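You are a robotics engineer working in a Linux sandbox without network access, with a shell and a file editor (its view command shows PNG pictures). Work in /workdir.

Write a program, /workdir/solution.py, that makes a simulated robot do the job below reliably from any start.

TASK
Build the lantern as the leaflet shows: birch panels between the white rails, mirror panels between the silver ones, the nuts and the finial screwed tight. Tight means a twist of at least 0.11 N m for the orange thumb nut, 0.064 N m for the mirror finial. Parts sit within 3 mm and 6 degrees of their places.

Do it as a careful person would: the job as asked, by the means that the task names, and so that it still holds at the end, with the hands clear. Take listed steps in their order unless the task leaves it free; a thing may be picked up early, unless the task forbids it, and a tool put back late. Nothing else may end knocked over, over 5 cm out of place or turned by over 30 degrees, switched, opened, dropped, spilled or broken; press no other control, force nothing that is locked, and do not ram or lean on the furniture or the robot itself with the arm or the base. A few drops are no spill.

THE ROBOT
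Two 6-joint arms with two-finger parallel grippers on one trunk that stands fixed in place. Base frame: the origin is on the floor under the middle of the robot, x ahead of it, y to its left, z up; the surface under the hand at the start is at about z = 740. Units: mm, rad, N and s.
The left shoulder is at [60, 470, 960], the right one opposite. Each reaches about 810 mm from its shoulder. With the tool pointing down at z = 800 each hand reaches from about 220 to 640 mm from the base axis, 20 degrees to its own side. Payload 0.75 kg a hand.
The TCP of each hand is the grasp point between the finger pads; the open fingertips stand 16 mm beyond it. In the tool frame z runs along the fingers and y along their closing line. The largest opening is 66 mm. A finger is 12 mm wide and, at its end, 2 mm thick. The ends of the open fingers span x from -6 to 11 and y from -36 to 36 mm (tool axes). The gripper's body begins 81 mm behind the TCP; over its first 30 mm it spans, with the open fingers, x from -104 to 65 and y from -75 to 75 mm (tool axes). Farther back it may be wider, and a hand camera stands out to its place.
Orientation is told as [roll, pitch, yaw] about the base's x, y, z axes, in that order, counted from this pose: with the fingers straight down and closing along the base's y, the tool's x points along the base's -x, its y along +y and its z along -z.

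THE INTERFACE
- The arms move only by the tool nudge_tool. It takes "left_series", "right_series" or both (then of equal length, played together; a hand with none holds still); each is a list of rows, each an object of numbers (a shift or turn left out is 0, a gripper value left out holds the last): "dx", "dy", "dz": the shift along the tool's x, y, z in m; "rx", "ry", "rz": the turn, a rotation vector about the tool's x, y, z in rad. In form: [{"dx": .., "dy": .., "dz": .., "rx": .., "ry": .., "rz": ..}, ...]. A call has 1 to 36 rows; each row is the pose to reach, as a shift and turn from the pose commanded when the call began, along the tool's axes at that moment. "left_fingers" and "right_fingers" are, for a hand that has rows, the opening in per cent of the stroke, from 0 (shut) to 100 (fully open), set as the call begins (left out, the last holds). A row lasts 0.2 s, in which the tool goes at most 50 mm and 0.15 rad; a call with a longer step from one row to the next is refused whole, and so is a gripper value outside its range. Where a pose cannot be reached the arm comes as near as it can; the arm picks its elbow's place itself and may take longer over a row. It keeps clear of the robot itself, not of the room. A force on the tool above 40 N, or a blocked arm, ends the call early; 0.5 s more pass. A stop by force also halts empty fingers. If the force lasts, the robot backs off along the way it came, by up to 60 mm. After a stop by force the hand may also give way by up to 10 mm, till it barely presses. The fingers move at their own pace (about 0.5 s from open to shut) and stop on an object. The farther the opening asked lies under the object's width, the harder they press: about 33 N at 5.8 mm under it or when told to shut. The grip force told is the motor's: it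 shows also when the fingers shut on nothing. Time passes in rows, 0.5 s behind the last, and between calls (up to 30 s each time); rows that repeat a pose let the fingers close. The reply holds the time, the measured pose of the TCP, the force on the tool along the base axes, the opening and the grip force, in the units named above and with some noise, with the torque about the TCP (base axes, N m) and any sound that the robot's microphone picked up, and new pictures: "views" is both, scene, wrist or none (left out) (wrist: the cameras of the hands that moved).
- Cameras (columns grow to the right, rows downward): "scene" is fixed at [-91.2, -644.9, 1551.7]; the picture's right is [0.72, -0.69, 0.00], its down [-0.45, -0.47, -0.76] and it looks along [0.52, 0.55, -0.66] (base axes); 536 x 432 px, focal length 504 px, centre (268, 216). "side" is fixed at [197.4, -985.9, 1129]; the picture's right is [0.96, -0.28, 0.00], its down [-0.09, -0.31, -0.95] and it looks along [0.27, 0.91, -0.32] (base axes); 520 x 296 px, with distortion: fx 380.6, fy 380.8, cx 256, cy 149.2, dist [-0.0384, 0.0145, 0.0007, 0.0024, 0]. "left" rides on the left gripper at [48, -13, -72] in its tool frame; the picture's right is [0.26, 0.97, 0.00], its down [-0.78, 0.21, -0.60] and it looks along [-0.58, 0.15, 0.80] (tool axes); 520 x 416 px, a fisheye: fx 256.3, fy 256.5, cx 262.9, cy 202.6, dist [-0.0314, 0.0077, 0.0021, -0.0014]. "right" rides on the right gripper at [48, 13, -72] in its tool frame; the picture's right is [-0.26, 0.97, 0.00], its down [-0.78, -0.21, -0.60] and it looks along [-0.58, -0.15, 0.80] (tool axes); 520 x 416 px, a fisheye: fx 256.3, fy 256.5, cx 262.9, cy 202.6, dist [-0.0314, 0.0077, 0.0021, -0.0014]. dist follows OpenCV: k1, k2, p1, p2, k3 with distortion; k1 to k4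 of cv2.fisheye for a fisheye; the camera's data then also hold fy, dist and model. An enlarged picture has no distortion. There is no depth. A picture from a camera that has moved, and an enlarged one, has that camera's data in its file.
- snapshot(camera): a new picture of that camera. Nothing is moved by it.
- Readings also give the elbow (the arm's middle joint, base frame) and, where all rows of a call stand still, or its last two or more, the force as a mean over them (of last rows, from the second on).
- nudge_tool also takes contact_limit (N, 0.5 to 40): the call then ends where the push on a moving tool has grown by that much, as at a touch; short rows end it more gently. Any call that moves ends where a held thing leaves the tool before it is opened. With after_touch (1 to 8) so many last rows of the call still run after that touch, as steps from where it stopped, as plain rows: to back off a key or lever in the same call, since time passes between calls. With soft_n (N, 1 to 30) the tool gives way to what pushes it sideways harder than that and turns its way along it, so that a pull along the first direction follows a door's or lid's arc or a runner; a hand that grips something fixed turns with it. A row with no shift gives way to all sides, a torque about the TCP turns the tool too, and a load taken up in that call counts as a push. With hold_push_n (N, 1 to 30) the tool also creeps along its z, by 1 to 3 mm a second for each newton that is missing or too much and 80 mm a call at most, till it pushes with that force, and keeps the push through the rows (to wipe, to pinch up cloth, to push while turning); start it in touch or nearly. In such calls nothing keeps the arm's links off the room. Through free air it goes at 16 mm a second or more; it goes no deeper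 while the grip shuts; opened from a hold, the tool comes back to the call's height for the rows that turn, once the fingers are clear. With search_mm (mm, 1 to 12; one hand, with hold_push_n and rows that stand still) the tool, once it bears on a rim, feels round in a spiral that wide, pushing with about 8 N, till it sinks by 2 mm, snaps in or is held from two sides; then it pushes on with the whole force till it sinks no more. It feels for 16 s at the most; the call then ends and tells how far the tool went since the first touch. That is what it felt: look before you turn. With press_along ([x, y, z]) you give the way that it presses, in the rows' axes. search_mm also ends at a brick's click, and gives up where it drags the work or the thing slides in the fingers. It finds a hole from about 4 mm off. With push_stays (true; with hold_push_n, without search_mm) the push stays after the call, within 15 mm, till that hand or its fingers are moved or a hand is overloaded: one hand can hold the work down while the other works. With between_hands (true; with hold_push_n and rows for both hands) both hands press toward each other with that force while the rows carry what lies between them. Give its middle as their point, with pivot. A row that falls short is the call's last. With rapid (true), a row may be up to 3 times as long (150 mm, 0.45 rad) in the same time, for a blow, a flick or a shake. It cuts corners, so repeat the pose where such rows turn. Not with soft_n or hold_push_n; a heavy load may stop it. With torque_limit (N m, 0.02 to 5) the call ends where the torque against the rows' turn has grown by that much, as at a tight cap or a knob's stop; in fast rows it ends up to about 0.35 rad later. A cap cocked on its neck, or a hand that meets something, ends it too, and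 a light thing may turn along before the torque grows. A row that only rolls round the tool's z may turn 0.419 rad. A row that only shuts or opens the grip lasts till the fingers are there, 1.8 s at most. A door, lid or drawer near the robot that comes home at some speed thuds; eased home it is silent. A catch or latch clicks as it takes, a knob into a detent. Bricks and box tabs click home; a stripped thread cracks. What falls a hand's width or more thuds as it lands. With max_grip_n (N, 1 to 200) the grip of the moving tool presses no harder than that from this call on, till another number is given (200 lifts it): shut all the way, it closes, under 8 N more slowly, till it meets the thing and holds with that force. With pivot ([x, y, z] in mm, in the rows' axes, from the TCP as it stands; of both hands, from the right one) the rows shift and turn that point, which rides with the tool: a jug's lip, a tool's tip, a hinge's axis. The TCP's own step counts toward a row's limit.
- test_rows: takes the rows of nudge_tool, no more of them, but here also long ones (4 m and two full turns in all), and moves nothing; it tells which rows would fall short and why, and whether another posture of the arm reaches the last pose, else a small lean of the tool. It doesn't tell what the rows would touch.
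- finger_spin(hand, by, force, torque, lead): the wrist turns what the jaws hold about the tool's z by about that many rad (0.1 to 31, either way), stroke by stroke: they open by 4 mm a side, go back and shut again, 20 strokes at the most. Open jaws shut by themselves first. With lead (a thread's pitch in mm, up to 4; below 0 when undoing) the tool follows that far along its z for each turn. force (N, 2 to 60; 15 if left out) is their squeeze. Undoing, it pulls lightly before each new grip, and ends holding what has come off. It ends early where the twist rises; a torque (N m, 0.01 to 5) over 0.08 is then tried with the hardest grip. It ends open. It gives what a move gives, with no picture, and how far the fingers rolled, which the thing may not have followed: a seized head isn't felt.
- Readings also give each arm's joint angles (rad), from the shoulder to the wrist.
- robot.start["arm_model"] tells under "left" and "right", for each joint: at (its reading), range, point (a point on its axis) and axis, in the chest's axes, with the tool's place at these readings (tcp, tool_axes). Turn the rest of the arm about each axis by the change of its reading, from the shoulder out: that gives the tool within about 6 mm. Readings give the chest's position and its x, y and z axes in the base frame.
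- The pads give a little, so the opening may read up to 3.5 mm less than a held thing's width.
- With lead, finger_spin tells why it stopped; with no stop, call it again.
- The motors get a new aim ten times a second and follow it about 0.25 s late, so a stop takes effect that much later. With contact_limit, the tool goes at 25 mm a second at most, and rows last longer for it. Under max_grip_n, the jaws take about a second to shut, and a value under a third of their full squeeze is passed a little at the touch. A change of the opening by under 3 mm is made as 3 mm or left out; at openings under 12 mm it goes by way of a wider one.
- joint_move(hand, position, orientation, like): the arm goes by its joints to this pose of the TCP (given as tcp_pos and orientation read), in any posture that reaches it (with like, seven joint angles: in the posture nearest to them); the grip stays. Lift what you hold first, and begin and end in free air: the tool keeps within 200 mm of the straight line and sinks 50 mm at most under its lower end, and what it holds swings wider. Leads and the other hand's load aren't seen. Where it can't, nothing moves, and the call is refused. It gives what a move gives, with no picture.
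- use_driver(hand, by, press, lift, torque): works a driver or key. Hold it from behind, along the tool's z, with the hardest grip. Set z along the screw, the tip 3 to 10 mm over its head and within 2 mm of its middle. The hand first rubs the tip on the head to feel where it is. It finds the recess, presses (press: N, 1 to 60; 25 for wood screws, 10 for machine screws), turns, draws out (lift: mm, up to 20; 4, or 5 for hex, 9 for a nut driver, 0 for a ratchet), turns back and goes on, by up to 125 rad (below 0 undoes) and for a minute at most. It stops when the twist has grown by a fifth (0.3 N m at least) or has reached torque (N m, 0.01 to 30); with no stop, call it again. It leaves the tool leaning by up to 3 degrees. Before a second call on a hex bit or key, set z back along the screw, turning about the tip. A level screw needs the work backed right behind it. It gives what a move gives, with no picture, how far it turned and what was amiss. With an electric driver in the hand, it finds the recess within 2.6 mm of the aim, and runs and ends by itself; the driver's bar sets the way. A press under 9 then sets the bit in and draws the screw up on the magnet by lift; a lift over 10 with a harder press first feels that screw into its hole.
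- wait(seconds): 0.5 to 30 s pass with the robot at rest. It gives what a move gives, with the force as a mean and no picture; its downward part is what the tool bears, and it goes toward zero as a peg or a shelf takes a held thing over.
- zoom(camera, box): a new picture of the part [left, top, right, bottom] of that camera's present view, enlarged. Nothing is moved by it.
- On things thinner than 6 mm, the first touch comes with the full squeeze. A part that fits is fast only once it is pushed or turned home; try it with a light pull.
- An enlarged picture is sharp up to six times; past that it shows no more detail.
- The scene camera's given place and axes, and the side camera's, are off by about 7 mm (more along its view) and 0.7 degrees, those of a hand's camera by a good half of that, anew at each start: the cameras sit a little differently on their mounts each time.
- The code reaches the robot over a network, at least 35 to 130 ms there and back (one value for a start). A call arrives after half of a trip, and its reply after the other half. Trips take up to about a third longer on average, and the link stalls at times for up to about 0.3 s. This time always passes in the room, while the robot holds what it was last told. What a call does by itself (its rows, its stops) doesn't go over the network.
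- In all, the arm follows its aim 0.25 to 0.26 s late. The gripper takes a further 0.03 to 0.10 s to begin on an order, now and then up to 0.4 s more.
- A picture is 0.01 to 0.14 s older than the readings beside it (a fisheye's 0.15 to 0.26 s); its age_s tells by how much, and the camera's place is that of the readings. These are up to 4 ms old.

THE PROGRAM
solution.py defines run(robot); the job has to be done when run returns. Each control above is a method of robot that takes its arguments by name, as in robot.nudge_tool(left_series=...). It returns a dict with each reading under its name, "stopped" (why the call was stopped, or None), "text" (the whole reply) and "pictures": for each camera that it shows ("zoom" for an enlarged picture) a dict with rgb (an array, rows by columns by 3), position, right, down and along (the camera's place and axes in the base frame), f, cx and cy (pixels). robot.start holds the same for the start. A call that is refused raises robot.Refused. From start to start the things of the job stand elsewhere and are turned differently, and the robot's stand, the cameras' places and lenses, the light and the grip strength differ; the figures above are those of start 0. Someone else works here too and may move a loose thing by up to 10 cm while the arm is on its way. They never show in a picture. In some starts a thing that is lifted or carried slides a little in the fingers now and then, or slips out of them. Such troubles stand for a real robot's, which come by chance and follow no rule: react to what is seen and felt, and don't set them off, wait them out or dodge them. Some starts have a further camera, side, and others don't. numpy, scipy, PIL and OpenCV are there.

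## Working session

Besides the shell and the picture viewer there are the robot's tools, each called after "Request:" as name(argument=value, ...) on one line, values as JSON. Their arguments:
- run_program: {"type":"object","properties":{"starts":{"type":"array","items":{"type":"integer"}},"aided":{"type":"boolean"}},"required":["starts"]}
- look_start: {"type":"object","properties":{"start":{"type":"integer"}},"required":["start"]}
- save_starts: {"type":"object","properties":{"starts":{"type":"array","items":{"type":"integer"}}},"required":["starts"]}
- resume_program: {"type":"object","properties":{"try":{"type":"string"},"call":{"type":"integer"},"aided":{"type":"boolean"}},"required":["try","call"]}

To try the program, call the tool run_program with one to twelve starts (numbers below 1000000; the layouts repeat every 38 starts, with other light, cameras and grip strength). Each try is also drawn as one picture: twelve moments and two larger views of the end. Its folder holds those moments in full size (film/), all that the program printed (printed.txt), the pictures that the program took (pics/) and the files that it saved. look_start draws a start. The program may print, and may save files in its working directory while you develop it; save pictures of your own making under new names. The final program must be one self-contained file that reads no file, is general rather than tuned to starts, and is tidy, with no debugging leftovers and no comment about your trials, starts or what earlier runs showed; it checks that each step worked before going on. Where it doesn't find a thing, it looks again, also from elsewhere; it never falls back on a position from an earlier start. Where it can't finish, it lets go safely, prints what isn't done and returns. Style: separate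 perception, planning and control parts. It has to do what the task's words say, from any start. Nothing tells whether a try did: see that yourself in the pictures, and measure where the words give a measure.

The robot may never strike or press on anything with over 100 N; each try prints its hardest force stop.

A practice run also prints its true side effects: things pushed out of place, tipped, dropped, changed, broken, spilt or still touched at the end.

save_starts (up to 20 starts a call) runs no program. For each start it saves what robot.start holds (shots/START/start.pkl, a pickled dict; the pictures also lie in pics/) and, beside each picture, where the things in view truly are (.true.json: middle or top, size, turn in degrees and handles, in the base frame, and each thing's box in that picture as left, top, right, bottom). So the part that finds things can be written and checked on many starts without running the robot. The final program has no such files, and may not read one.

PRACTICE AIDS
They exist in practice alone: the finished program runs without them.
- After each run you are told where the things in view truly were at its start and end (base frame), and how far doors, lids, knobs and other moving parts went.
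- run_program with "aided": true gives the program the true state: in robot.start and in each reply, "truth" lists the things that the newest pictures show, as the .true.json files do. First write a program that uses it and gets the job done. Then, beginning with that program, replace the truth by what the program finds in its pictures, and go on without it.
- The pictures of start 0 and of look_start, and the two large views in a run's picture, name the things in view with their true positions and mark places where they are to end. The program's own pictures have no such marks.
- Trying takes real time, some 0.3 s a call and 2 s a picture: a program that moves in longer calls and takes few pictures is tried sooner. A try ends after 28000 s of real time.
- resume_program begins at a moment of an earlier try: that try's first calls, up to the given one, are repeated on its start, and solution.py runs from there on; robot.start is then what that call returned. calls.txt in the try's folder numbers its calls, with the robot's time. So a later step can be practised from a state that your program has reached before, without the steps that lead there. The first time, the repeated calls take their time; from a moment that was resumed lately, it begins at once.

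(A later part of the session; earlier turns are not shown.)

```bash
cd /workdir; wc -l src/*.py; cat src/o_build.py
```

```text
   183 src/a_geometry.py
   111 src/b_robot.py
    53 src/c_edges.py
   253 src/d_kit.py
   214 src/e_vision.py
   107 src/f_calibration.py
   403 src/g_finding.py
   251 src/h_world.py
   243 src/i_grasps.py
   174 src/k_control.py
   253 src/l_arm.py
   126 src/m_start.py
   122 src/n_look.py
   333 src/o_build.py
  2826 total


# ======================================================================
# The job: taking parts and putting them in their places
# ======================================================================

class Handler(Lookout):
    """Takes a part up and puts it down, checking each step."""

    HOVER, PROBE, CAUGHT = 9., 5.5, 1.5
    # The steps of the pull that tries a thread, and how far the hand may rise with the lantern or a loose part on it.
    PULLS, GIVE, GIVE_LOOSE = (4.5, 2.5, 2.5), 6.8, 2.5
    # Where a part is tried on the mouth of its place: away from the arm's shoulder and across that.
    PECKS = ((0, 0), (0, 0), (-1.5, 0), (1.3, 0), (-0.7, 1.3), (-0.7, -1.3), (0.7, 1.3), (0.7, -1.3))

    def take(self, move):
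        """Picks a part up. Returns the arm that holds it."""
        thing, take = move.thing, move.take
        arm, way = self.arms[take.side], pickup(thing.kind, thing.pose).way
        rise = min(way[-1][1], 50.)
        thing.pose = take.pose
        self.world.failed_stances.append(take)
        self.go(arm, arm.readings(shift(z=rise) @ take.tool), [take.tool], opening=STROKE, rest=1)
        self.check_on(arm, thing)
        tool = thing.pose @ inverse(take.pose) @ take.tool
        if gap(tool, take.tool)[0] > 8 or gap(tool, take.tool)[1] > 25 * DEG:
            self.world.failed_stances.pop()
            raise Trouble("the %s has moved" % thing.kind.name)
        arm.drive.work_fingers(take.opening)
        arm.glide(shift(z=rise - 8) @ tool, shift(z=self.HOVER) @ tool, speed=45.)
        arm.aim(PAD, apply(tool, PAD), self.HOVER, min(1., (take.opening - take.grasp.width) / 14))
        arm.dip(PAD, apply(tool, PAD)[2])
        if thing.kind in PANELS and toppled(thing.pose):
            arm.dip(PAD, apply(tool, PAD)[2] - self.PROBE)
            arm.drive.relax()
        arm.grip()
        note("gripped", arm.drive.opening, tw(inverse(tool) @ arm.tool), self.link.reply[arm.side + "_finger_force"])
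        if not arm.feels(take.grasp.width) or arm.drive.opening > take.grasp.width + 3:
            arm.let_go(take.opening)
            raise Lost(thing, "the fingers missed the %s" % thing.kind.name)
        self.world.lift(thing)
        self.world.failed_stances.clear()
        arm.load = Load(thing, inverse(take.grasp.tool), take.grasp)
        if in_lantern(thing.pose):
            arm.drive.relax()
            arm.glide(shift(z=way[0][1]) @ arm.goal, speed=30.)
        arm.glide(*(along(thing.pose, *step) @ tool for step in way), speed=45.)
        return arm

    def put(self, arm, places):
        """Puts what a hand holds at the first of some places that it can reach."""
        thing = arm.load.thing
        if thing.kind is FRAME and arm.tipping > 3 * DEG:
            self.level(arm)
        place, put = self.bring(arm, places)
        screw = self.engage(arm, place, put) if place.mouth else None
        if screw:
            self.tighten(arm, screw)
        else:
            self.lower(arm, place, put.pose)
        arm.drive.relax()
        thing.pose = screw.pose(screw.angle, 0) if screw else place.pose
        thing.placed = screw is not None
        self.world.things.append(thing)
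        arm.let_go(put.opening)
        arm.back_out(45.)
        arm.drive.work_fingers(STROKE)
        self.confirm(thing)

    def level(self, arm):
        """Presses a frame that has tipped in the fingers on the rods' tips, beside its holes, till it lies flat."""
        note("LEVEL", arm.tipping / DEG)
        arm.load = arm.load._replace(in_hand=inverse(arm.load.grasp.tool))
        place, put = plan_put(self.world, arm.side, arm.load, PERCHES)
        tools = [arm.holding(pose) for pose in way_in(place, put)]
        self.go(arm, arm.readings(tools[0]), tools)
        arm.glide(shift(z=-8) @ tools[-1], speed=25.)
        arm.back_out()

    def bring(self, arm, places):
        """Carries a held part to just short of a place, and measures it there. Returns the place and the stance."""
        for _ in range(3):
            place, put = plan_put(self.world, arm.side, arm.load, places)
            tools = [arm.holding(pose) for pose in way_in(place, put) + swept(put)]
            self.go(arm, arm.readings(tools[0]), tools)
            self.watch(arm, place, put.pose, tools)
            arm.glide(arm.holding(last_look(place, put)), speed=70., rest=1)
            self.check_load(arm, inverse(arm.load.grasp.tool))
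            if gap(arm.holding(put.pose), put.tool)[0] < 6:
                return place, put
            arm.back_out()
        raise Trouble("the %s doesn't keep still in the hand" % place.kind.name)

    def watch(self, arm, place, pose, tools):
        """Sets the other arm's camera where it sees a part meet its place, clear of some poses of the tool."""
        watcher, kind = arm.other, place.kind
        room = self.world.room(watcher.side, [Hand(arm.side, arm.readings(tool), STROKE, arm.load) for tool in tools])
        meeting = at_height(pose, (place.mouth or pose[2, 3]) + self.HOVER)
        points = apply(meeting, kind.skin[kind.skin[:, 2] < 12])
        tool = arm.holding(meeting)
        blockers = Solids.join([self.world.solids(), hand_solids(arm.side, arm.load.grasp.width).at(tool)])
        sight = points.mean(0) - (tool @ self.calibration.mount[arm.side])[:3, 3]
        sight /= np.linalg.norm(sight)
        options = watch_postures(room, points, blockers, sight)
        camera = watcher.tool @ self.calibration.mount[watcher.side]
        ray = apply(inverse(camera), points.mean(0))
        sees = ray[1] < 0.25 * ray[2] and np.hypot(*ray[:2]) < 0.6 * ray[2]
        merit = watch_merit(camera, points, blockers, sight) if sees else -np.inf
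        if room.clearance(watcher.tool, STROKE) < 15:
            merit = None
        note("watch", [round(option[0], 1) for option in options], merit)
        for other_merit, q in options:
            if merit is not None and merit > other_merit - 0.3:
                return
            if watcher.can_travel(q):
                return watcher.travel(q, opening=STROKE)
            note("watch blocked", other_merit)
        if merit is None:
            self.park(watcher)

    def engage(self, arm, place, put):
        """Brings a held part down till its place has caught it. On a thread it returns the screw."""
        hover, at_first = at_height(put.pose, place.mouth + self.HOVER + 1), arm.load.in_hand
        arm.glide(arm.holding(last_look(place, put)), arm.holding(hover), speed=45.)
        for offset in self.PECKS:
            depth = self.peck(arm, place, put.pose, offset)
            if not put.sweep and depth > self.CAUGHT:
                return None
            if put.sweep and -1.5 < depth < 3.5:
                screw = Screw(arm, put)
                screw.start()
                if self.thread_holds(arm, place):
                    return screw
            arm.glide(shift(z=hover[2, 3] - arm.held[2, 3]) @ arm.tool, arm.holding(hover), speed=45., rest=1)
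            self.check_load(arm, at_first)
            if gap(arm.held, hover)[1] > 1 * DEG or gap(arm.held, hover)[0] > 3:
                arm.glide(arm.holding(hover), speed=40.)
        arm.glide(*(arm.holding(pose) for pose in way_in(place, put)[-2::-1]), speed=45.)
        raise Trouble("the %s doesn't go into its place" % place.kind.name)

    def peck(self, arm, place, pose, offset):
        """Sets a held part on the mouth of its place with a light push. Returns how deep it has sunk in."""
        tip = arm.load.in_hand[:3, 3]
        aside = apply(turn_z(heading(pose[:3, 3] - self.calibration.shoulder(arm.side))), (*offset, 0))
        arm.aim(tip, np.r_[(pose[:3, 3] + aside)[:2], place.mouth + 1], self.HOVER, 0.5)
        arm.dip(tip, place.mouth - self.PROBE)
        bevel = 1.5 if place.kind in PANELS else 0.3
        if not place.kind.thread and -bevel < place.mouth - arm.held[2, 3] <= self.CAUGHT:
            arm.dip(tip, arm.held[2, 3] - 4)
        note("PECK", place.kind.name, offset, arm.held[:3, 3] - [*pose[:2, 3], place.mouth], tw(inverse(pose) @ arm.held)[3:])
        return place.mouth - arm.held[2, 3] if np.linalg.norm((arm.held - pose)[:2, 3]) < 6 else -np.inf

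    def thread_holds(self, arm, place):
        """Tries a thread with a growing pull: the hand is held back, or the loose part under it comes along."""
        before, give = arm.held[2, 3], self.GIVE_LOOSE if place.on else self.GIVE
        for pull in self.PULLS:
            arm.dip(arm.load.in_hand[:3, 3], arm.held[2, 3] + pull)
            rise = arm.held[2, 3] - before
            note("PULL", rise)
            if rise > give:
                break
        if rise > give and place.on:
            carrier, = self.world.placed(place.on)
            seen = self.check_place(carrier)
            rise -= 0. if seen is None else seen[2, 3] - carrier.pose[2, 3]
        return rise <= give

    def tighten(self, arm, screw):
        """Drives a caught screw home. Where the fingers come off, it makes sure of the part and goes on."""
        thing, arm.load = arm.load.thing, None
        for _ in range(3):
            try:
                return screw.drive_home()
            except Trouble:
                note("TROUBLE", sys.exc_info()[1])
                arm.let_go(screw.put.opening)
                arm.back_out()
            screw.hold, screw.left = screw.grasp.tool, max(screw.left, 0)
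            self.go(arm, arm.readings(screw.tool(30.)), rest=1)
            thing.pose = screw.pose(screw.angle, screw.left)
            if self.check_place(thing) is None:
                raise Lost(thing, "the %s has come off its thread" % thing.kind.name)
            arm.glide(screw.tool(screw.RAISE), speed=30.)
        print("A %s sits in its place, but could not be felt to be tight." % thing.kind.name)

    def lower(self, arm, place, pose):
        """Lowers a held part, stage by stage, to a pose. If that is on its seat, it is pressed on lightly."""
        end = min(arm.held[2, 3], pose[2, 3] - (3 if pose[2, 3] < place.pose[2, 3] + 1 else 0))
        for _ in range(2):
            height = np.inf
            while height > end and arm.held[2, 3] < height + 8:
                height = max(end, arm.held[2, 3] - 28 if arm.held[2, 3] > end + 34 else end)
                arm.glide(arm.holding(at_height(pose, height)), speed=35.)
                note("lower", height, arm.held[:3, 3] - pose[:3, 3], tw(inverse(pose) @ arm.held)[3:], self.link.reply[arm.side + "_force"])
            off = (arm.held - pose)[:3, 3]
            if off[2] < (2.2 if place.mouth else 4.) and np.hypot(*off[:2]) < 4:
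                return
            arm.drive.relax()
            self.check_load(arm, arm.load.in_hand)
            if place.kind is FRAME and arm.tipping > 5 * DEG:
                break
        raise Trouble("the %s doesn't go down to its seat" % place.kind.name)

    def confirm(self, thing):
        """Looks at a part that has been let go.

        If it is neither to be seen there nor anywhere round about, it is where the hand felt it to be.
        """
        seen = self.check_place(thing, 0.6 if thing.placed else 0.45)
        others = len(self.world.loose(thing.kind)) - 1
        if thing.placed:
            if seen is not None and seen[2, 3] > thing.pose[2, 3] + 3:
                print("The %s is tight, but seems to stand too high." % thing.kind.name)
        elif seen is not None:
            thing.pose = seen if in_lantern(seen) else thing.pose
        else:
            self.world.things.remove(thing)
            self.search(thing.pose[:3, 3], [self.SURE])
            if len(self.world.loose(thing.kind)) <= others:
                self.world.things.append(thing)


class Builder(Handler):
    """Works through the leaflet."""

    TRIES = 9

    def __init__(self, robot):
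        super().__init__(robot)
        self.todo = None

    def persist(self, step, tries, seat=None):
        """Repeats a step till it says that it is through, putting right what goes wrong in between."""
        trouble = None
        for _ in range(tries):
            try:
                if trouble:
                    self.recover(trouble, seat)
                trouble = None
                checkpoint(self, seat and seat.kind.name)
                if step():
                    return
            except Trouble as error:
                trouble = error
                note("TROUBLE", trouble)
        raise Hopeless(trouble or "too many tries")

    def recover(self, trouble, seat):
        """Takes the hands up and out of each other's way, and looks for a lost part: in its seat, then round about."""
        if isinstance(trouble, Lost) and trouble.thing in self.world.things:
            self.world.things.remove(trouble.thing)
        for arm in sorted(self.arms.values(), key=lambda arm: -arm.tool[2, 3]):
            arm.back_out()
        if isinstance(trouble, Blocked):
            for arm in sorted(self.arms.values(), key=lambda arm: not arm.can_travel(self.parking(arm))):
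                self.park(arm)
        if isinstance(trouble, Lost):
            near_seat = in_lantern(trouble.thing.pose) and not seat.kind.thread
            seen = self.check_place(Thing(seat.kind, seat.pose), 0.6) if near_seat else None
            if seen is None:
                self.search(trouble.thing.pose[:3, 3])
            else:
                self.world.things.append(Thing(seat.kind, seen))

    def prepare(self):
        self.wake()
        views = []
        for side in ("right", "left"):
            views += self.calibrate(self.arms[side], first=not views)
            self.park(self.arms[side])
        far = self.world.from_robot((1, 0.2, 0))
        self.todo = [seat for step in leaflet(white_sides(views))
                     for seat in sorted(step, key=lambda seat: -seat.pose[:3, 3] @ far)]
        self.world.slots = [seat for seat in self.todo if seat.kind in PANELS]
        self.survey(views[::4], fallen=False)
        return True

    def build(self):
        while self.todo:
            seat = self.located(self.todo[0])
            self.persist(lambda: self.advance(seat), self.TRIES, seat)
            self.todo.pop(0)

    def located(self, seat):
        """A seat where the part that carries it has come to sit."""
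        if seat.on is None:
            return seat
        carrier, = self.world.placed(seat.on)
        aside = apply(carrier.pose, (0, 0, seat.pose[2, 3] - carrier.pose[2, 3]))[:2]
        return seat._replace(pose=shift(*aside) @ seat.pose)

    def filled(self, seat):
        for thing in self.world.loose(seat.kind):
            thing.placed = not seat.kind.thread and sits_in(seat, thing.pose)
        return any(gap(thing.pose, seat.pose)[0] < 8 for thing in self.world.placed(seat.kind))

    def advance(self, seat):
        """Makes one move toward filling a seat. True if it is filled."""
        arm = next((arm for arm in self.arms.values() if arm.load), None)
        if arm:
            self.put(arm, [seat] + refuges(self.world, seat.kind))
        elif not self.filled(seat):
            if not self.world.loose(seat.kind):
                self.survey()
            if not self.world.loose(seat.kind):
                raise Hopeless("no %s is to be found" % seat.kind.name)
            move = plan_next(self.world, seat)
            note("PLAN", seat.kind.name, move.take.side, move.cost, np.arccos(-move.put.tool[2, 2]) / DEG, move.place is seat, move.place.pose[:3, 3], move.put.sweep / DEG, move.put.lead / DEG, apply(move.put.grasp.tool, PAD)[2])
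            self.put(self.take(move), [move.place])
        return self.filled(seat)

    def withdraw(self):
        """Sets down what a hand still holds, and takes both hands clear."""
        for arm in sorted(self.arms.values(), key=lambda arm: (not arm.load, -arm.tool[2, 3])):
            try:
                if arm.load:
                    self.put(arm, refuges(self.world, arm.load.thing.kind))
                self.go(arm, self.parking(arm))
            except Trouble as trouble:
                print("The %s hand stays where it is: %s." % (arm.side, trouble))


def run(robot):
    builder = Builder(robot)
    try:
        builder.persist(builder.prepare, 2)
        builder.build()
        print("The lantern is built.")
    except (Hopeless, Trouble) as reason:
        undone = Counter(KIT) - Counter(thing.kind for thing in builder.world.placed())
        print("Not finished: %s. Not in place: %s." % (reason, ", ".join("%d x %s" % (count, kind.name)
                                                                         for kind, count in undone.items())))
    builder.withdraw()
```

```bash
cd /workdir; cat src/k_control.py
```

```text
# ======================================================================
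# Control: the arms
# ======================================================================

def stopped_by_twist(reply):
    return "torque grew" in (reply["stopped"] or "")


class Link:
    """Passes calls on to the robot and keeps the newest readings."""

    def __init__(self, robot):
        self.robot, self.reply = robot, robot.start

    def call(self, name, **arguments):
        try:
            reply = getattr(self.robot, name)(**arguments)
        except self.robot.Refused as refusal:
            raise Trouble("the robot refused %s: %s" % (name, refusal))
        if "left_tcp_pos" in reply:
            self.reply = reply
        return reply

    def pose(self, side):
        roll, pitch, yaw = self.reply[side + "_orientation"]
        return shift(*self.reply[side + "_tcp_pos"]) @ turn_z(yaw) @ turn_y(pitch) @ turn_x(roll) @ TOOL_DOWN

    def joints(self, side):
        """The joints' readings, refined by the reading of the tool's pose."""
        q = np.delete(self.reply[side + "_joint angles"], 2)
        weights = 1 / np.r_[[0.17] * 3, [0.8e-3] * 3]
        slopes = jacobian(side, q) * weights[:, None]
        miss = to_twist(inverse(forward(side, q)) @ self.pose(side)) * weights
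        return q + np.linalg.solve(slopes.T @ slopes + np.eye(6) / 0.6e-3 ** 2, slopes.T @ miss)


class Play:
    """How far each joint rests from its command: it sags, and friction holds it back.

    `bearing` is 1 or -1 for a joint that is being dragged one way or the other.
    """

    SAG = np.array([0, 3.0, 2.2, 6., 6., 6.]) * 1e-3
    FRICTION = np.array([1.5, 3., 6., 4., 4., 5.]) * 1e-3
    FRICTION_UNDER_LOAD = np.array([0, 1.7, 0, 0, 0, 0]) * 1e-3
    TAKE_UP = 1.2e-3

    def __init__(self, side):
        self.side, self.bearing = side, np.zeros(6)

    def lag(self, q):
        torques = weight_torques(self.side, q)
        return self.SAG * torques - self.bearing * (self.FRICTION + self.FRICTION_UNDER_LOAD * np.abs(torques))

    def command(self, previous, q):
        """The command that takes the joints on from one posture to the next."""
        self.bearing = np.clip(self.bearing + (q - previous) / self.TAKE_UP, -1, 1)
        return q - self.lag(q)


class Drive:
    """Moves one arm so that its joints' readings follow a path.

    The robot takes steps from its last command, so that command is kept count of. After a stop it
    is only guessed, and the drive isn't `sure` till it is restarted.
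    """

    ROW_TIME, ROW_STEP, SPIN = 0.2, np.array([49, 0.147]), 0.68

    def __init__(self, link, side):
        self.link, self.side, self.play = link, side, Play(side)
        self.goal = self.command = self.q
        self.sure = False

    @property
    def q(self):
        return self.link.joints(self.side)

    @property
    def opening(self):
        return self.link.reply[self.side + "_gripper_width"]

    def _rest_at(self, q):
        self.play.bearing[:] = 0
        self.goal, self.command = q, q - self.play.lag(q)

    def restart(self, q):
        """Commands a posture outright. For free air."""
        self._rest_at(q)
        aim = forward(self.side, self.command)
        r = aim @ TOOL_DOWN
        orientation = [np.arctan2(r[2, 1], r[2, 2]), -np.arcsin(r[2, 0]), np.arctan2(r[1, 0], r[0, 0])]
        reply = self.link.call("joint_move", hand=self.side, position=aim[:3, 3].tolist(),
                               orientation=[float(angle) for angle in orientation], like=np.insert(q, 2, 0).tolist())
        self.sure = not reply["stopped"]

    def timed(self, path, speed, spin):
        """One posture a row along a path, gently gaining and losing speed."""
        path = np.array([self.goal] + list(path))
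        path = np.vstack([path[:1]] + [np.linspace(a, b, 2 + int(np.abs(b - a).max() / 0.08))[1:]
                                       for a, b in zip(path, path[1:])])
        tools = [forward(self.side, q) for q in path]
        steps = np.c_[[gap(a, b) for a, b in zip(tools, tools[1:])], np.abs(np.diff(path, axis=0)).max(1)]
        limits = np.array([speed, spin, 1.6 * spin]) * self.ROW_TIME
        rows = np.r_[0, np.cumsum((steps / limits).max(1) + 1e-9)]
        for count in itertools.count(max(1, int(rows[-1]))):
            middles = np.arange(count) + 0.5
            paces = np.minimum(1, np.minimum(middles / 1.5, (count - middles) / 2))
            if paces.sum() >= rows[-1]:
                marks = np.cumsum(paces) / paces.sum() * rows[-1]
                return list(np.array([np.interp(marks, rows, column) for column in path.T]).T)

    def _nudge(self, twists, opening=None, **options):
        rows = [dict(zip(("dx", "dy", "dz", "rx", "ry", "rz"), (twist / [1e3, 1e3, 1e3, 1, 1, 1]).tolist()))
                for twist in twists]
        if opening is not None:
            options[self.side + "_fingers"] = float(np.clip(100 * opening / STROKE, 0, 100))
        reply = self.link.call("nudge_tool", **{self.side + "_series": rows}, **options)
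        if reply["stopped"]:
            self._rest_at(self.q)
            self.sure = False
        if stopped_by_twist(reply):
            self.command = self.goal  # What the hand holds keeps it from sagging.
        return reply

    def send(self, postures, **options):
        """Plays one posture a row. Returns the last reply; after a stop the rest is left out."""
        commands = [self.play.command(*pair) for pair in zip([self.goal, *postures], postures)]
        self.goal = postures[-1]
        return self._command(commands, **options)

    def _command(self, commands, **options):
        aims, self.command = [forward(self.side, self.command)], commands[-1]
        for command in commands:
            aim = forward(self.side, command)
            parts = int(max(np.array(gap(aims[-1], aim)) / self.ROW_STEP) / (3 if options.get("rapid") else 1)) + 1
            aims += [blend(aims[-1], aim, part / parts) for part in range(1, parts + 1)]
        while True:
            twists = [to_twist(inverse(aims[0]) @ aim) for aim in aims[1:37]]
            twists = list(itertools.takewhile(lambda twist: np.linalg.norm(twist[3:]) < 2.9, twists))
            reply, aims = self._nudge(twists, **options), aims[len(twists):]
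            if reply["stopped"] or len(aims) == 1:
                return reply

    def follow(self, path, speed=220., spin=None, wait=0, rest=0, **options):
        """Follows a path of postures. It may wait for some rows before that, and rest for some after."""
        spin = spin or min(self.SPIN, speed / 90)
        if spin > self.SPIN:
            options["rapid"] = True
        postures = self.timed(path, speed, spin)
        return self.send([self.goal] * wait + postures + postures[-1:] * rest, **options)

    def work_fingers(self, opening, **options):
        return self._nudge([np.zeros(6)], opening, **options)

    def trim(self, step, rows=1):
        """Turns some joints by a small step from where they are, and lets the others rest.

        A joint that has stuck harder than expected gets its step on top of its last command.
        """
        self.goal, self.play.bearing = self.q + step, np.sign(step)
        expected, further = self.goal - self.play.lag(self.goal), self.command + step
        end = np.where(step * (further - expected) > 0, further, expected)
        slack = np.sign(step) * np.maximum(abs(end - self.command) - abs(step), 0)
        start = np.where(step == 0, end, self.command + slack)
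        return self._command(list(np.linspace(start, end, rows + 1)[1:]))

    def relax(self):
        """Takes any push off, by commanding the posture that the arm is in."""
        self.play.bearing[:] = 0
        self.goal = self.q
        return self.send([self.goal])
```

```bash
cd /workdir; cat src/l_arm.py
```

```text
class Arm:
    """One arm with its hand and camera, working in the world's axes."""

    PAD_GIVE = 4.5

    def __init__(self, link, side, world):
        self.link, self.side, self.world = link, side, world
        self.drive = Drive(link, side)
        self.lens = View(link.robot.start["pictures"][side])
        self.other = self.load = None

    @property
    def calibration(self):
        return self.world.calibration

    @property
    def tool(self):
        return self.calibration.tool(self.side, self.drive.q)

    @property
    def goal(self):
        return self.calibration.tool(self.side, self.drive.goal)

    @property
    def held(self):
        """The pose of what the hand holds."""
        return self.tool @ self.load.in_hand

    @property
    def tipping(self):
        """The angle by which what the hand holds has turned in the fingers."""
        return gap(self.load.in_hand, inverse(self.load.grasp.tool))[1]

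    def holding(self, pose):
        """The tool's pose at which what the hand holds is at a pose."""
        return pose @ inverse(self.load.in_hand)

    @property
    def hand(self):
        return Hand(self.side, self.drive.q, self.drive.opening, self.load)

    def room(self, *without, alone=False):
        return self.world.room(self.side, [] if alone else [self.other.hand], without)

    def readings(self, tool):
        q = self.calibration.readings(self.side, tool)
        if q is None:
            raise Trouble("a pose is out of reach")
        return q

    def line(self, *tools):
        """The postures along straight lines through poses of the tool."""
        path = []
        for start, end in zip((self.goal, *tools), tools):
            count = int(max(np.array(gap(start, end)) / [8, 0.05])) + 1
            path += [self.readings(blend(start, end, step / count)) for step in range(1, count + 1)]
        return path

    def feels(self, width):
        """Whether the shut fingers have something of a width between them."""
        return self.drive.opening > max(1., width - self.PAD_GIVE)

    def _check(self, reply):
        """Raises what went wrong in a move, if anything did."""
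        if self.load and not self.feels(self.load.grasp.width):
            lost, self.load = self.load.thing, None
            lost.pose = self.tool
            raise Lost(lost, "the %s slipped out of the fingers" % lost.kind.name)
        if reply["stopped"] and not stopped_by_twist(reply):
            raise Trouble("the %s arm was stopped: %s" % (self.side, reply["stopped"]))

    def follow(self, path, **options):
        self._check(self.drive.follow(path, **options))

    def glide(self, *tools, **options):
        """Goes along straight lines through poses of the tool."""
        self.follow(self.line(*tools), **options)

    def can_travel(self, q):
        return self.room().route(self.drive.goal, q, STROKE, self.load) is not None

    def travel(self, q, opening=None, **options):
        """Goes to a posture by a free way."""
        widest = max(self.drive.opening, opening or 0)
        route = self.room().route(self.drive.goal, q, widest, self.load)
        if route is None:
            raise Blocked("no free way for the %s arm" % self.side)
        self.follow(route, opening=opening, **options)
        off = np.abs(self.drive.q - q).max()
        note("travel", self.side, len(route), off * 1e3, self.drive.sure)
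        if off > 0.04 or not self.drive.sure:
            self.drive.restart(q)

    def _step_to(self, point, target):
        """The turns of the three big joints that take a point of the hand to a target."""
        q, step = self.drive.q, np.zeros(6)
        for _ in range(3):
            tool = self.calibration.tool(self.side, q + step)
            slopes = tool[:3, :3] @ (adjoint(shift(*-point)) @ jacobian(self.side, q + step))[:3, :3]
            step[:3] += np.linalg.solve(slopes, target - apply(tool, point))
        return step, slopes

    def aim(self, point, target, hover, tolerance):
        """Sets a point of the hand over a target, so that the shoulder alone can take it there.

        Only the shoulder moves without jerks, and the wrist's joints are the worst. The longer it
        takes, the less is asked.
        """
        for allowed in tolerance * np.linspace(1, 2.2, 13):
            step, slopes = self._step_to(point, target)
            sideways = slopes[:2] - np.outer(slopes[:2, 1], slopes[2] / slopes[2, 1])
            misses = np.linalg.norm(sideways, axis=0) * np.abs(step[:3])
            height = slopes[2, 1] * -step[1]
            note("aim", self.side, misses * np.sign(step[:3]), height)
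            step[:3] *= misses > np.array([0.7, np.inf, 1.]) * allowed
            if abs(height - hover) > hover / 2:
                step[1] = (hover - height) / slopes[2, 1]
            if not step.any():
                break
            self._check(self.drive.trim(step))

    def dip(self, point, height):
        """Takes a point of the hand to a height with the shoulder alone."""
        here = apply(self.tool, point)
        rate = self._step_to(point, here)[1][2, 1]
        step = np.array([0, (height - here[2]) / rate, 0, 0, 0, 0])
        self._check(self.drive.trim(step, rows=1 + int(abs(height - here[2]) / 4)))

    def grip(self, force=FULL_GRIP):
        self.drive.work_fingers(0., max_grip_n=force)

    def let_go(self, opening):
        self.load = None
        self.drive.work_fingers(opening)

    def back_out(self, by=None):
        """Goes straight up from wherever the hand is."""
        self.drive.relax()
        self.drive.follow(self.room().climb(self.drive.goal, self.drive.opening, self.load, by), speed=55.)

    def view_of(self, picture):
        q = self.drive.q
        tool = self.calibration.tool(self.side, q)
        blockers = [fingers(self.drive.opening).grown(1.5).at(tool),
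                    hand_solids(self.other.side, self.other.drive.opening).grown(1.5).at(self.other.tool)]
        view = View(picture, tool @ self.calibration.mount[self.side], self.calibration.camera_cov(self.side, q),
                    Solids.join(blockers))
        view.side, view.q = self.side, q
        return view

    def wide_picture(self):
        return self.link.call("snapshot", camera=self.side)["pictures"][self.side]

    def wide_view(self):
        return self.view_of(self.wide_picture())

    def close_view(self, points):
        """An enlarged view that takes in the given points, as far as the camera can."""
        pixels = self.lens.pixels(apply(inverse(self.calibration.camera(self.side, self.drive.q)), points))
        size = np.array(self.lens.rgb.shape[1::-1])
        low, high = np.clip(pixels.min(0), 0, size), np.clip(pixels.max(0), 0, size)
        half = np.clip((high - low).max() / 2 + 6, 42, size.min() / 2)
        middle = np.clip((low + high) / 2, half, size - half)
        frame = np.r_[middle - half, middle + half].tolist()
        return self.view_of(self.link.call("zoom", camera=self.side, box=frame)["pictures"]["zoom"])


class Screw:
    """Turns a threaded part down stroke by stroke, clockwise as seen from above.

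    `angle` is how far the hand has turned within its sweep and `left` how far the part has yet to
    turn, both in degrees. Past the part's seat the fingers slip, so the grip sets the twist.
    """

    TEST, SURPLUS, OVERRUN = 30, 60, 540
    PUSH, RAISE = 5., 1.5
    FAST, SLOW = 1.4, 0.4

    def __init__(self, arm, put):
        self.arm, self.put, self.kind, self.grasp = arm, put, arm.load.thing.kind, arm.load.grasp
        self.thread, self.hold, self.sweep = self.kind.thread, inverse(arm.load.in_hand), round(put.sweep / DEG)
        self.angle, self.left = round(put.lead / DEG), self.thread.turn

    def pose(self, angle, left):
        return shift(z=self.thread.pitch * max(left, 0) / 360) @ self.put.pose @ turn_z(self.put.lead - angle * DEG)

    def tool(self, over):
        return shift(z=over) @ self.pose(self.angle, self.left) @ self.hold

    def _swing(self, angle, left, over, **options):
        count = 2 + abs(angle - self.angle) // 6
        steps = np.linspace((self.angle, self.left), (angle, left), count)
        path = [self.arm.readings(shift(z=over) @ self.pose(*step) @ self.hold) for step in steps]
        self.angle, self.left = angle, left
        self.arm.follow(path, **options)

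    def start(self):
        """Turns the part a little under a light push, for the thread to catch."""
        by = min(round(CATCH_STEPS * SWEEP_STEP / DEG), self.sweep - self.angle)
        self._swing(self.angle + by, self.left - by, -self.PUSH, speed=80.)

    def turn(self, by, spin, **options):
        """Grips the part and turns it on."""
        by = min(by, self.sweep - self.angle)
        self._swing(self.angle + by, self.left - by, 0., spin=spin, wait=2 if self.thread.grip == FULL_GRIP else 4,
                    opening=0., max_grip_n=self.thread.grip, **options)
        note("stroke", self.angle, self.left, self.arm.drive.opening, twist6(self.arm), (self.arm.tool @ inverse(self.hold))[:3, 3] - self.pose(self.angle, self.left)[:3, 3])
        if not self.arm.feels(self.grasp.width):
            raise Trouble("the fingers came off the %s" % self.kind.name)

    def turn_back(self):
        """Lets go, and turns back to the first angle at which the fingers fit on the part again."""
        self.hold = self.grasp.tool
        angle = self.angle % (360 // self.kind.folds) if self.kind.folds else 0
        self._swing(angle, self.left, self.RAISE, spin=self.FAST, wait=2, opening=self.put.opening)
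        note("back", (self.arm.tool @ inverse(self.hold))[:3, 3] - self.pose(self.angle, self.left)[:3, 3])

    def run_down(self):
        wrist = np.linalg.norm(apply(self.hold, (0, 0, -HAND))[:2])
        while self.left > 0:
            if self.angle == self.sweep:
                self.turn_back()
            self.turn(self.left, min(self.FAST, np.sqrt(110 / (wrist + 1))))

    def tighten_round(self):
        """Tight once a short stroke, well past the seat, is ended by half as much twist again as is needed."""
        while self.left > -self.SURPLUS:
            self.turn_back()
            self.turn(self.TEST, self.SLOW)
        while self.left > -self.OVERRUN:
            self.turn_back()
            self.arm.grip()
            self.turn(self.TEST, self.SLOW, torque_limit=1.5 * self.thread.twist)
            if stopped_by_twist(self.arm.link.reply):
                return True
        return False

    def tighten_square(self):
        """Tight once the part stays behind and its corners force the fingers apart."""
        while self.left > -self.OVERRUN:
            if self.angle == self.sweep:
                self.turn_back()
            self.turn(self.TEST, self.SLOW)
            if self.arm.drive.opening > self.grasp.width + 1.5:
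                return True
        return False

    def drive_home(self):
        self.run_down()
        if not (self.tighten_square() if self.kind.folds else self.tighten_round()):
            raise Trouble("the %s doesn't get tight" % self.kind.name)
```

```bash
cd /workdir; cat src/m_start.py src/n_look.py
```

```text
# ======================================================================
# The job: getting one's bearings
# ======================================================================

MAT_LEVEL = 750.
# Swing, tilt and roll of the tool (degrees) and the camera's distance for the views of the base.
CALIBRATION_VIEWS = ((0, 15, 0, 250), (0, 15, 70, 230), (-10, 25, 130, 230), (35, 30, -20, 240),
                     (0, 15, -70, 230), (-35, 30, 20, 240), (0, 42, 0, 250))


class Bench:
    """Both arms, and what is known about the table."""

    def __init__(self, robot):
        self.link = Link(robot)
        self.world = World(Calibration(shift(450, 0, MAT_LEVEL)))
        self.arms = {side: Arm(self.link, side, self.world) for side in SIDES}
        self.arms["left"].other, self.arms["right"].other = self.arms["right"], self.arms["left"]

    @property
    def calibration(self):
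        return self.world.calibration

    @staticmethod
    def high_posture(side, swing, reach, tilt):
        """A posture high over the table, swung from straight ahead toward the other arm."""
        azimuth = SIGN[side] * swing * DEG
        place = SHOULDER[side] + [reach * np.cos(azimuth), reach * np.sin(azimuth), 50]
        return backward(side, shift(*place) @ lean(azimuth, tilt * DEG))

    def parking(self, arm):
        return self.high_posture(arm.side, 25, 330, 5)

    def park(self, arm):
        arm.travel(self.parking(arm))

    def go(self, arm, q, then=(), **options):
        """Takes an arm to a posture. The other gives way if it bars that, or the tool's poses after it."""
        room = arm.room()
        if any(room.elbow_room(tool) < 15 for tool in (self.calibration.tool(arm.side, q), *then)):
            self.park(arm.other)
        try:
            arm.travel(q, **options)
        except Blocked:
            self.park(arm.other)
            arm.travel(q, **options)

    def wake(self):
        for arm in self.arms.values():
            arm.drive.restart(self.parking(arm))

    def spot_base(self, arm):
        """Looks for the base from high up. Returns the view, and the base's pose in it."""
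        for swing, reach, tilt in ((52, 520, 20), (35, 500, 15), (70, 540, 25), (50, 400, 10), (52, 600, 35)):
            arm.drive.follow([self.high_posture(arm.side, swing, reach, tilt)], opening=STROKE, rest=2)
            view = arm.wide_view()
            view.cov = np.zeros((6, 6))
            base = find_base(view, 0.)
            if base is not None:
                return view, base
        raise Trouble("the base isn't to be seen")

    def adopt_base(self, view, base):
        """Makes the base's axes the world's, with the long rods where the model has them."""
        view = copy.copy(view)
        view.pose, view.blockers = inverse(base) @ view.pose, view.blockers.at(inverse(base))
        if long_rods_swapped([view]):
            base = base @ turn_z(60 * DEG)
        base = inverse(self.calibration.root) @ base
        self.world.calibration = Calibration(shift(*base[:2, 3], MAT_LEVEL) @ turn_z(heading(base[:2, 0])))

    def anchor(self, view, doubtful=None):
        """Corrects a view's camera pose by the lantern in it, and learns from that. True if it could.

        A `doubtful` thing is left out of the lantern, and so is what may lie behind it.
        """
        loose, root = [thing for thing in self.world.things if not thing.placed], self.calibration.root
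        lantern = Assembly([thing for thing in self.world.placed() if thing is not doubtful])
        probe = view.among(*(thing.solids for thing in loose), *([doubtful.solids.grown(2)] if doubtful else []))
        probe.cov = np.zeros((6, 6))
        result = fit(lantern, np.eye(4), carry(view.pose, view.cov), [probe])
        note("anchor", view.side, result.match, result.count, to_twist(result.pose) / [1, 1, 1, DEG, DEG, DEG])
        keep("anchor", views=[probe], kind=lantern, pose=result.pose, guess=np.eye(4), cov=carry(view.pose, view.cov)) if len(self.world.placed()) > 1 else None
        if result.match < 0.48 or result.count < 50:
            return False
        view.pose, view.blockers = inverse(result.pose) @ view.pose, view.blockers.at(inverse(result.pose))
        view.cov = carry(inverse(view.pose), result.cov)
        self.calibration.saw_base(view.side, view.q, view.pose,
                                  adjoint(view.pose).T @ result.information @ adjoint(view.pose))
        for thing in loose:
            thing.pose = self.calibration.root @ inverse(root) @ thing.pose
        return True

    def renewed(self, view):
        """A view with its camera's pose as the calibration now has it."""
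        pose = self.calibration.camera(view.side, view.q)
        view = copy.copy(view)
        view.blockers = view.blockers.at(pose @ inverse(view.pose))
        view.pose, view.cov = pose, self.calibration.camera_cov(view.side, view.q)
        return view

    def calibrate(self, arm, first):
        """Shows an arm's camera the base from several sides. Returns those views."""
        view, base = self.spot_base(arm)
        camera = inverse(base) @ view.pose
        if first:
            self.adopt_base(view, base)
        expected = self.calibration.camera(arm.side, view.q)
        camera = min((turn_z(k * 60 * DEG) @ camera for k in range(6)), key=lambda pose: gap(pose, expected)[1])
        self.calibration.saw_base(arm.side, view.q, camera, np.linalg.inv(carry(inverse(camera), spread(0.6, 0.4))))
        views, pictures = [], []
        for swing, tilt, roll, distance in CALIBRATION_VIEWS:
            q = look_posture(arm.room(), (0, 0, PLATE_TOP), distance, *np.array([swing, tilt, roll]) * DEG)
            if q is not None:
                arm.travel(q, rest=1)
                pictures.append(arm.wide_picture())
                view = arm.view_of(pictures[-1])
                if self.anchor(view):
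                    views.append(view)
        mount = find_mount(arm.side, pictures) if len(views) >= 4 else None
        if mount is None:
            raise Trouble("the %s camera could not be calibrated" % arm.side)
        self.calibration.saw_fingers(arm.side, *mount)
        return views


# ======================================================================
# The job: looking for parts and at them
# ======================================================================

class Lookout(Bench):
    """Finds the parts, and measures them on the mat, in the hand and in their places."""

    SURVEY = {"right": ((-110, -30), (-110, -200), (-110, -380), (90, -380), (90, -200), (90, -30)),
              "left": ((-110, 30), (-110, 200), (-110, 350), (90, 350), (90, 200), (90, 30))}
    TABLE = box((-220, 200), (-490, 430), (0,))
    OFF_TABLE = box((-900, -235), (-900, 900), (-50, 200))
    # The merits at which a fallen part counts as found: the longer the search, the less is asked.
    SURE, LIKELY, MAYBE = 1.3, 1.15, 1.02
    # The rounds of a survey: the camera's distance, its swing (degrees), an offset of the spots, and that merit.
    ROUNDS = ((340, 0, 0, LIKELY), (270, 25, 45, LIKELY), (290, -25, -45, MAYBE))

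    def missing(self):
        things = self.world.things + [arm.load.thing for arm in self.arms.values() if arm.load]
        return Counter(KIT) - Counter(thing.kind for thing in things)

    def look_over(self, arm, spots, distance, swing=0.):
        views = []
        for spot in spots:
            q = look_posture(arm.room(alone=True), spot, distance, swing, -5 * DEG)
            if q is not None:
                self.go(arm, q, opening=STROKE, rest=1)
                views.append(arm.wide_view())
                self.anchor(views[-1])
        return views

    def strike_out(self, views):
        """Forgets the loose parts that the views show to be gone."""
        for thing in [thing for kind in KIT for thing in self.world.loose(kind)]:
            among = [self.renewed(view).among(self.world.solids([thing])) for view in views]
            result = fit_resting(thing.kind, thing.pose, among, 2., rests_flat(thing.kind, thing.pose))
            note("still", thing.kind.name, result.match, result.count) if result.match < 0.5 and result.count else None
            if result.count > 100 and result.match < 0.35:
                self.world.things.remove(thing)

    def take_stock(self, views, region, least_fallen=None):
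        """Adds the missing parts that the views show in a region, with fallen ones if a merit is given for them."""
        views, world = [self.renewed(view) for view in views], self.world
        keep("stock", views=views, region=region, wanted=self.missing(), things=world.things, root=self.calibration.root, truth=Dev.truth)
        among = [view.among(world.parts()) for view in views]
        taken = Solids.join([world.parts(), Solids.of([world.from_robot(self.OFF_TABLE)])])
        for kind, pose in find_things(among, region, self.missing(), taken, least_fallen):
            world.things.append(Thing(kind, pose))
            if kind in STANDS and not least_fallen:
                world.things.append(Thing(STANDS[kind], pose))
        note("missing", {kind.name: count for kind, count in self.missing().items()})

    def survey(self, views=(), fallen=True):
        """Looks over the whole table, again from elsewhere while something is missing."""
        views = list(views)
        for distance, swing, offset, merit in self.ROUNDS:
            for side, arm in self.arms.items():
                spots = self.world.from_robot([(x + offset / 2, y + offset, 0) for x, y in self.SURVEY[side]])
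                views += self.look_over(arm, spots, distance, swing * DEG)
            if fallen:
                self.strike_out(views[-16:])
            self.take_stock(views[-16:], self.world.from_robot(self.TABLE), merit if fallen else None)
            if not self.missing():
                break

    def search(self, place, merits=(SURE, LIKELY)):
        """Looks round a place for what is missing, from farther afield for each merit."""
        arm = min(self.arms.values(), key=lambda arm: np.linalg.norm(place - self.calibration.shoulder(arm.side)))
        views, middle = [], np.r_[place[:2], 0]
        for merit, (radius, turn, swing) in zip(merits, ((80., 0, 0), (125., 45, 25))):
            if self.missing():
                views += self.look_over(arm, middle + corners(4, radius, 0., turn * DEG), 280., swing * DEG)
                self.take_stock(views, middle + box((-2, 2), (-2, 2), (0,)) * radius, merit)

    def check_on(self, arm, thing):
        """Measures a loose part with the camera of the hand that is about to take it."""
        kind = thing.kind
        if any(sits_in(slot, thing.pose) for slot in self.world.slots):
            if self.check_place(thing, 0.35) is None:
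                raise Lost(thing, "the %s isn't in its slot" % kind.name)
            thing.pose = levelled(thing.pose, FLOOR)
            return
        view = arm.close_view(apply(thing.pose, kind.skin * [1.1, 1.1, 1])).among(self.world.solids([thing]))
        result = fit_seen(kind, thing.pose, view)
        note("seen", kind.name, result.match, result.worst, result.count, tw(inverse(thing.pose) @ result.pose))
        keep("seen", views=[view], kind=kind, pose=result.pose, guess=thing.pose)
        if result.match < 0.45 or result.count < 20 or result.worst < 0.2 and not upright(thing.pose):
            raise Lost(thing, "the %s isn't where it was" % kind.name)
        thing.pose = levelled(result.pose) if upright(result.pose) else result.pose

    def close_views(self, thing):
        """Both cameras' enlarged views of a part. At the lantern they take that in too, and are anchored on it."""
        points, views = apply(thing.pose, thing.kind.skin * [1.2, 1.2, 1.1]), []
        if in_lantern(thing.pose):
            points = np.vstack([points] + [other.solids.points for other in self.world.placed()])
            self.calibration.allow_slip()
        for arm in self.arms.values():
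            view = arm.close_view(points)
            if in_lantern(thing.pose):
                self.anchor(view, thing)
            views.append(view.among(self.world.solids([thing])))
        return views

    def check_load(self, arm, reference):
        """Measures how a part sits in a hand, where it may have slid from a reference pose."""
        thing = arm.load.thing
        thing.pose = arm.held
        views = self.close_views(thing)
        result = fit_held(thing.kind, arm.tool, slid(reference, arm.load.in_hand), views)
        note("held", thing.kind.name, result.match, result.count, result.pose[:3, 3] - arm.held[:3, 3], tw(inverse(arm.held) @ result.pose)[3:], np.sqrt(np.diag(result.cov))[:3])
        keep("held", views=views, kind=thing.kind, pose=result.pose, guess=arm.held, tool=arm.tool)
        if result.match > 0.4 and result.count > 15:
            arm.load = arm.load._replace(in_hand=inverse(arm.tool) @ result.pose)

    def check_place(self, thing, least_match=0.45):
        """Measures a part that has been let go. Returns its pose, or None if it isn't about where it should be."""
        views = self.close_views(thing)
        result = fit_placed(thing.kind, thing.pose, views)
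        note("placed", thing.kind.name, result.match, result.count, tw(inverse(thing.pose) @ result.pose), np.sqrt(np.diag(result.cov))[:3])
        keep("placed", views=views, kind=thing.kind, pose=result.pose, guess=thing.pose)
        return result.pose if result.match > least_match and result.count > 15 else None
```

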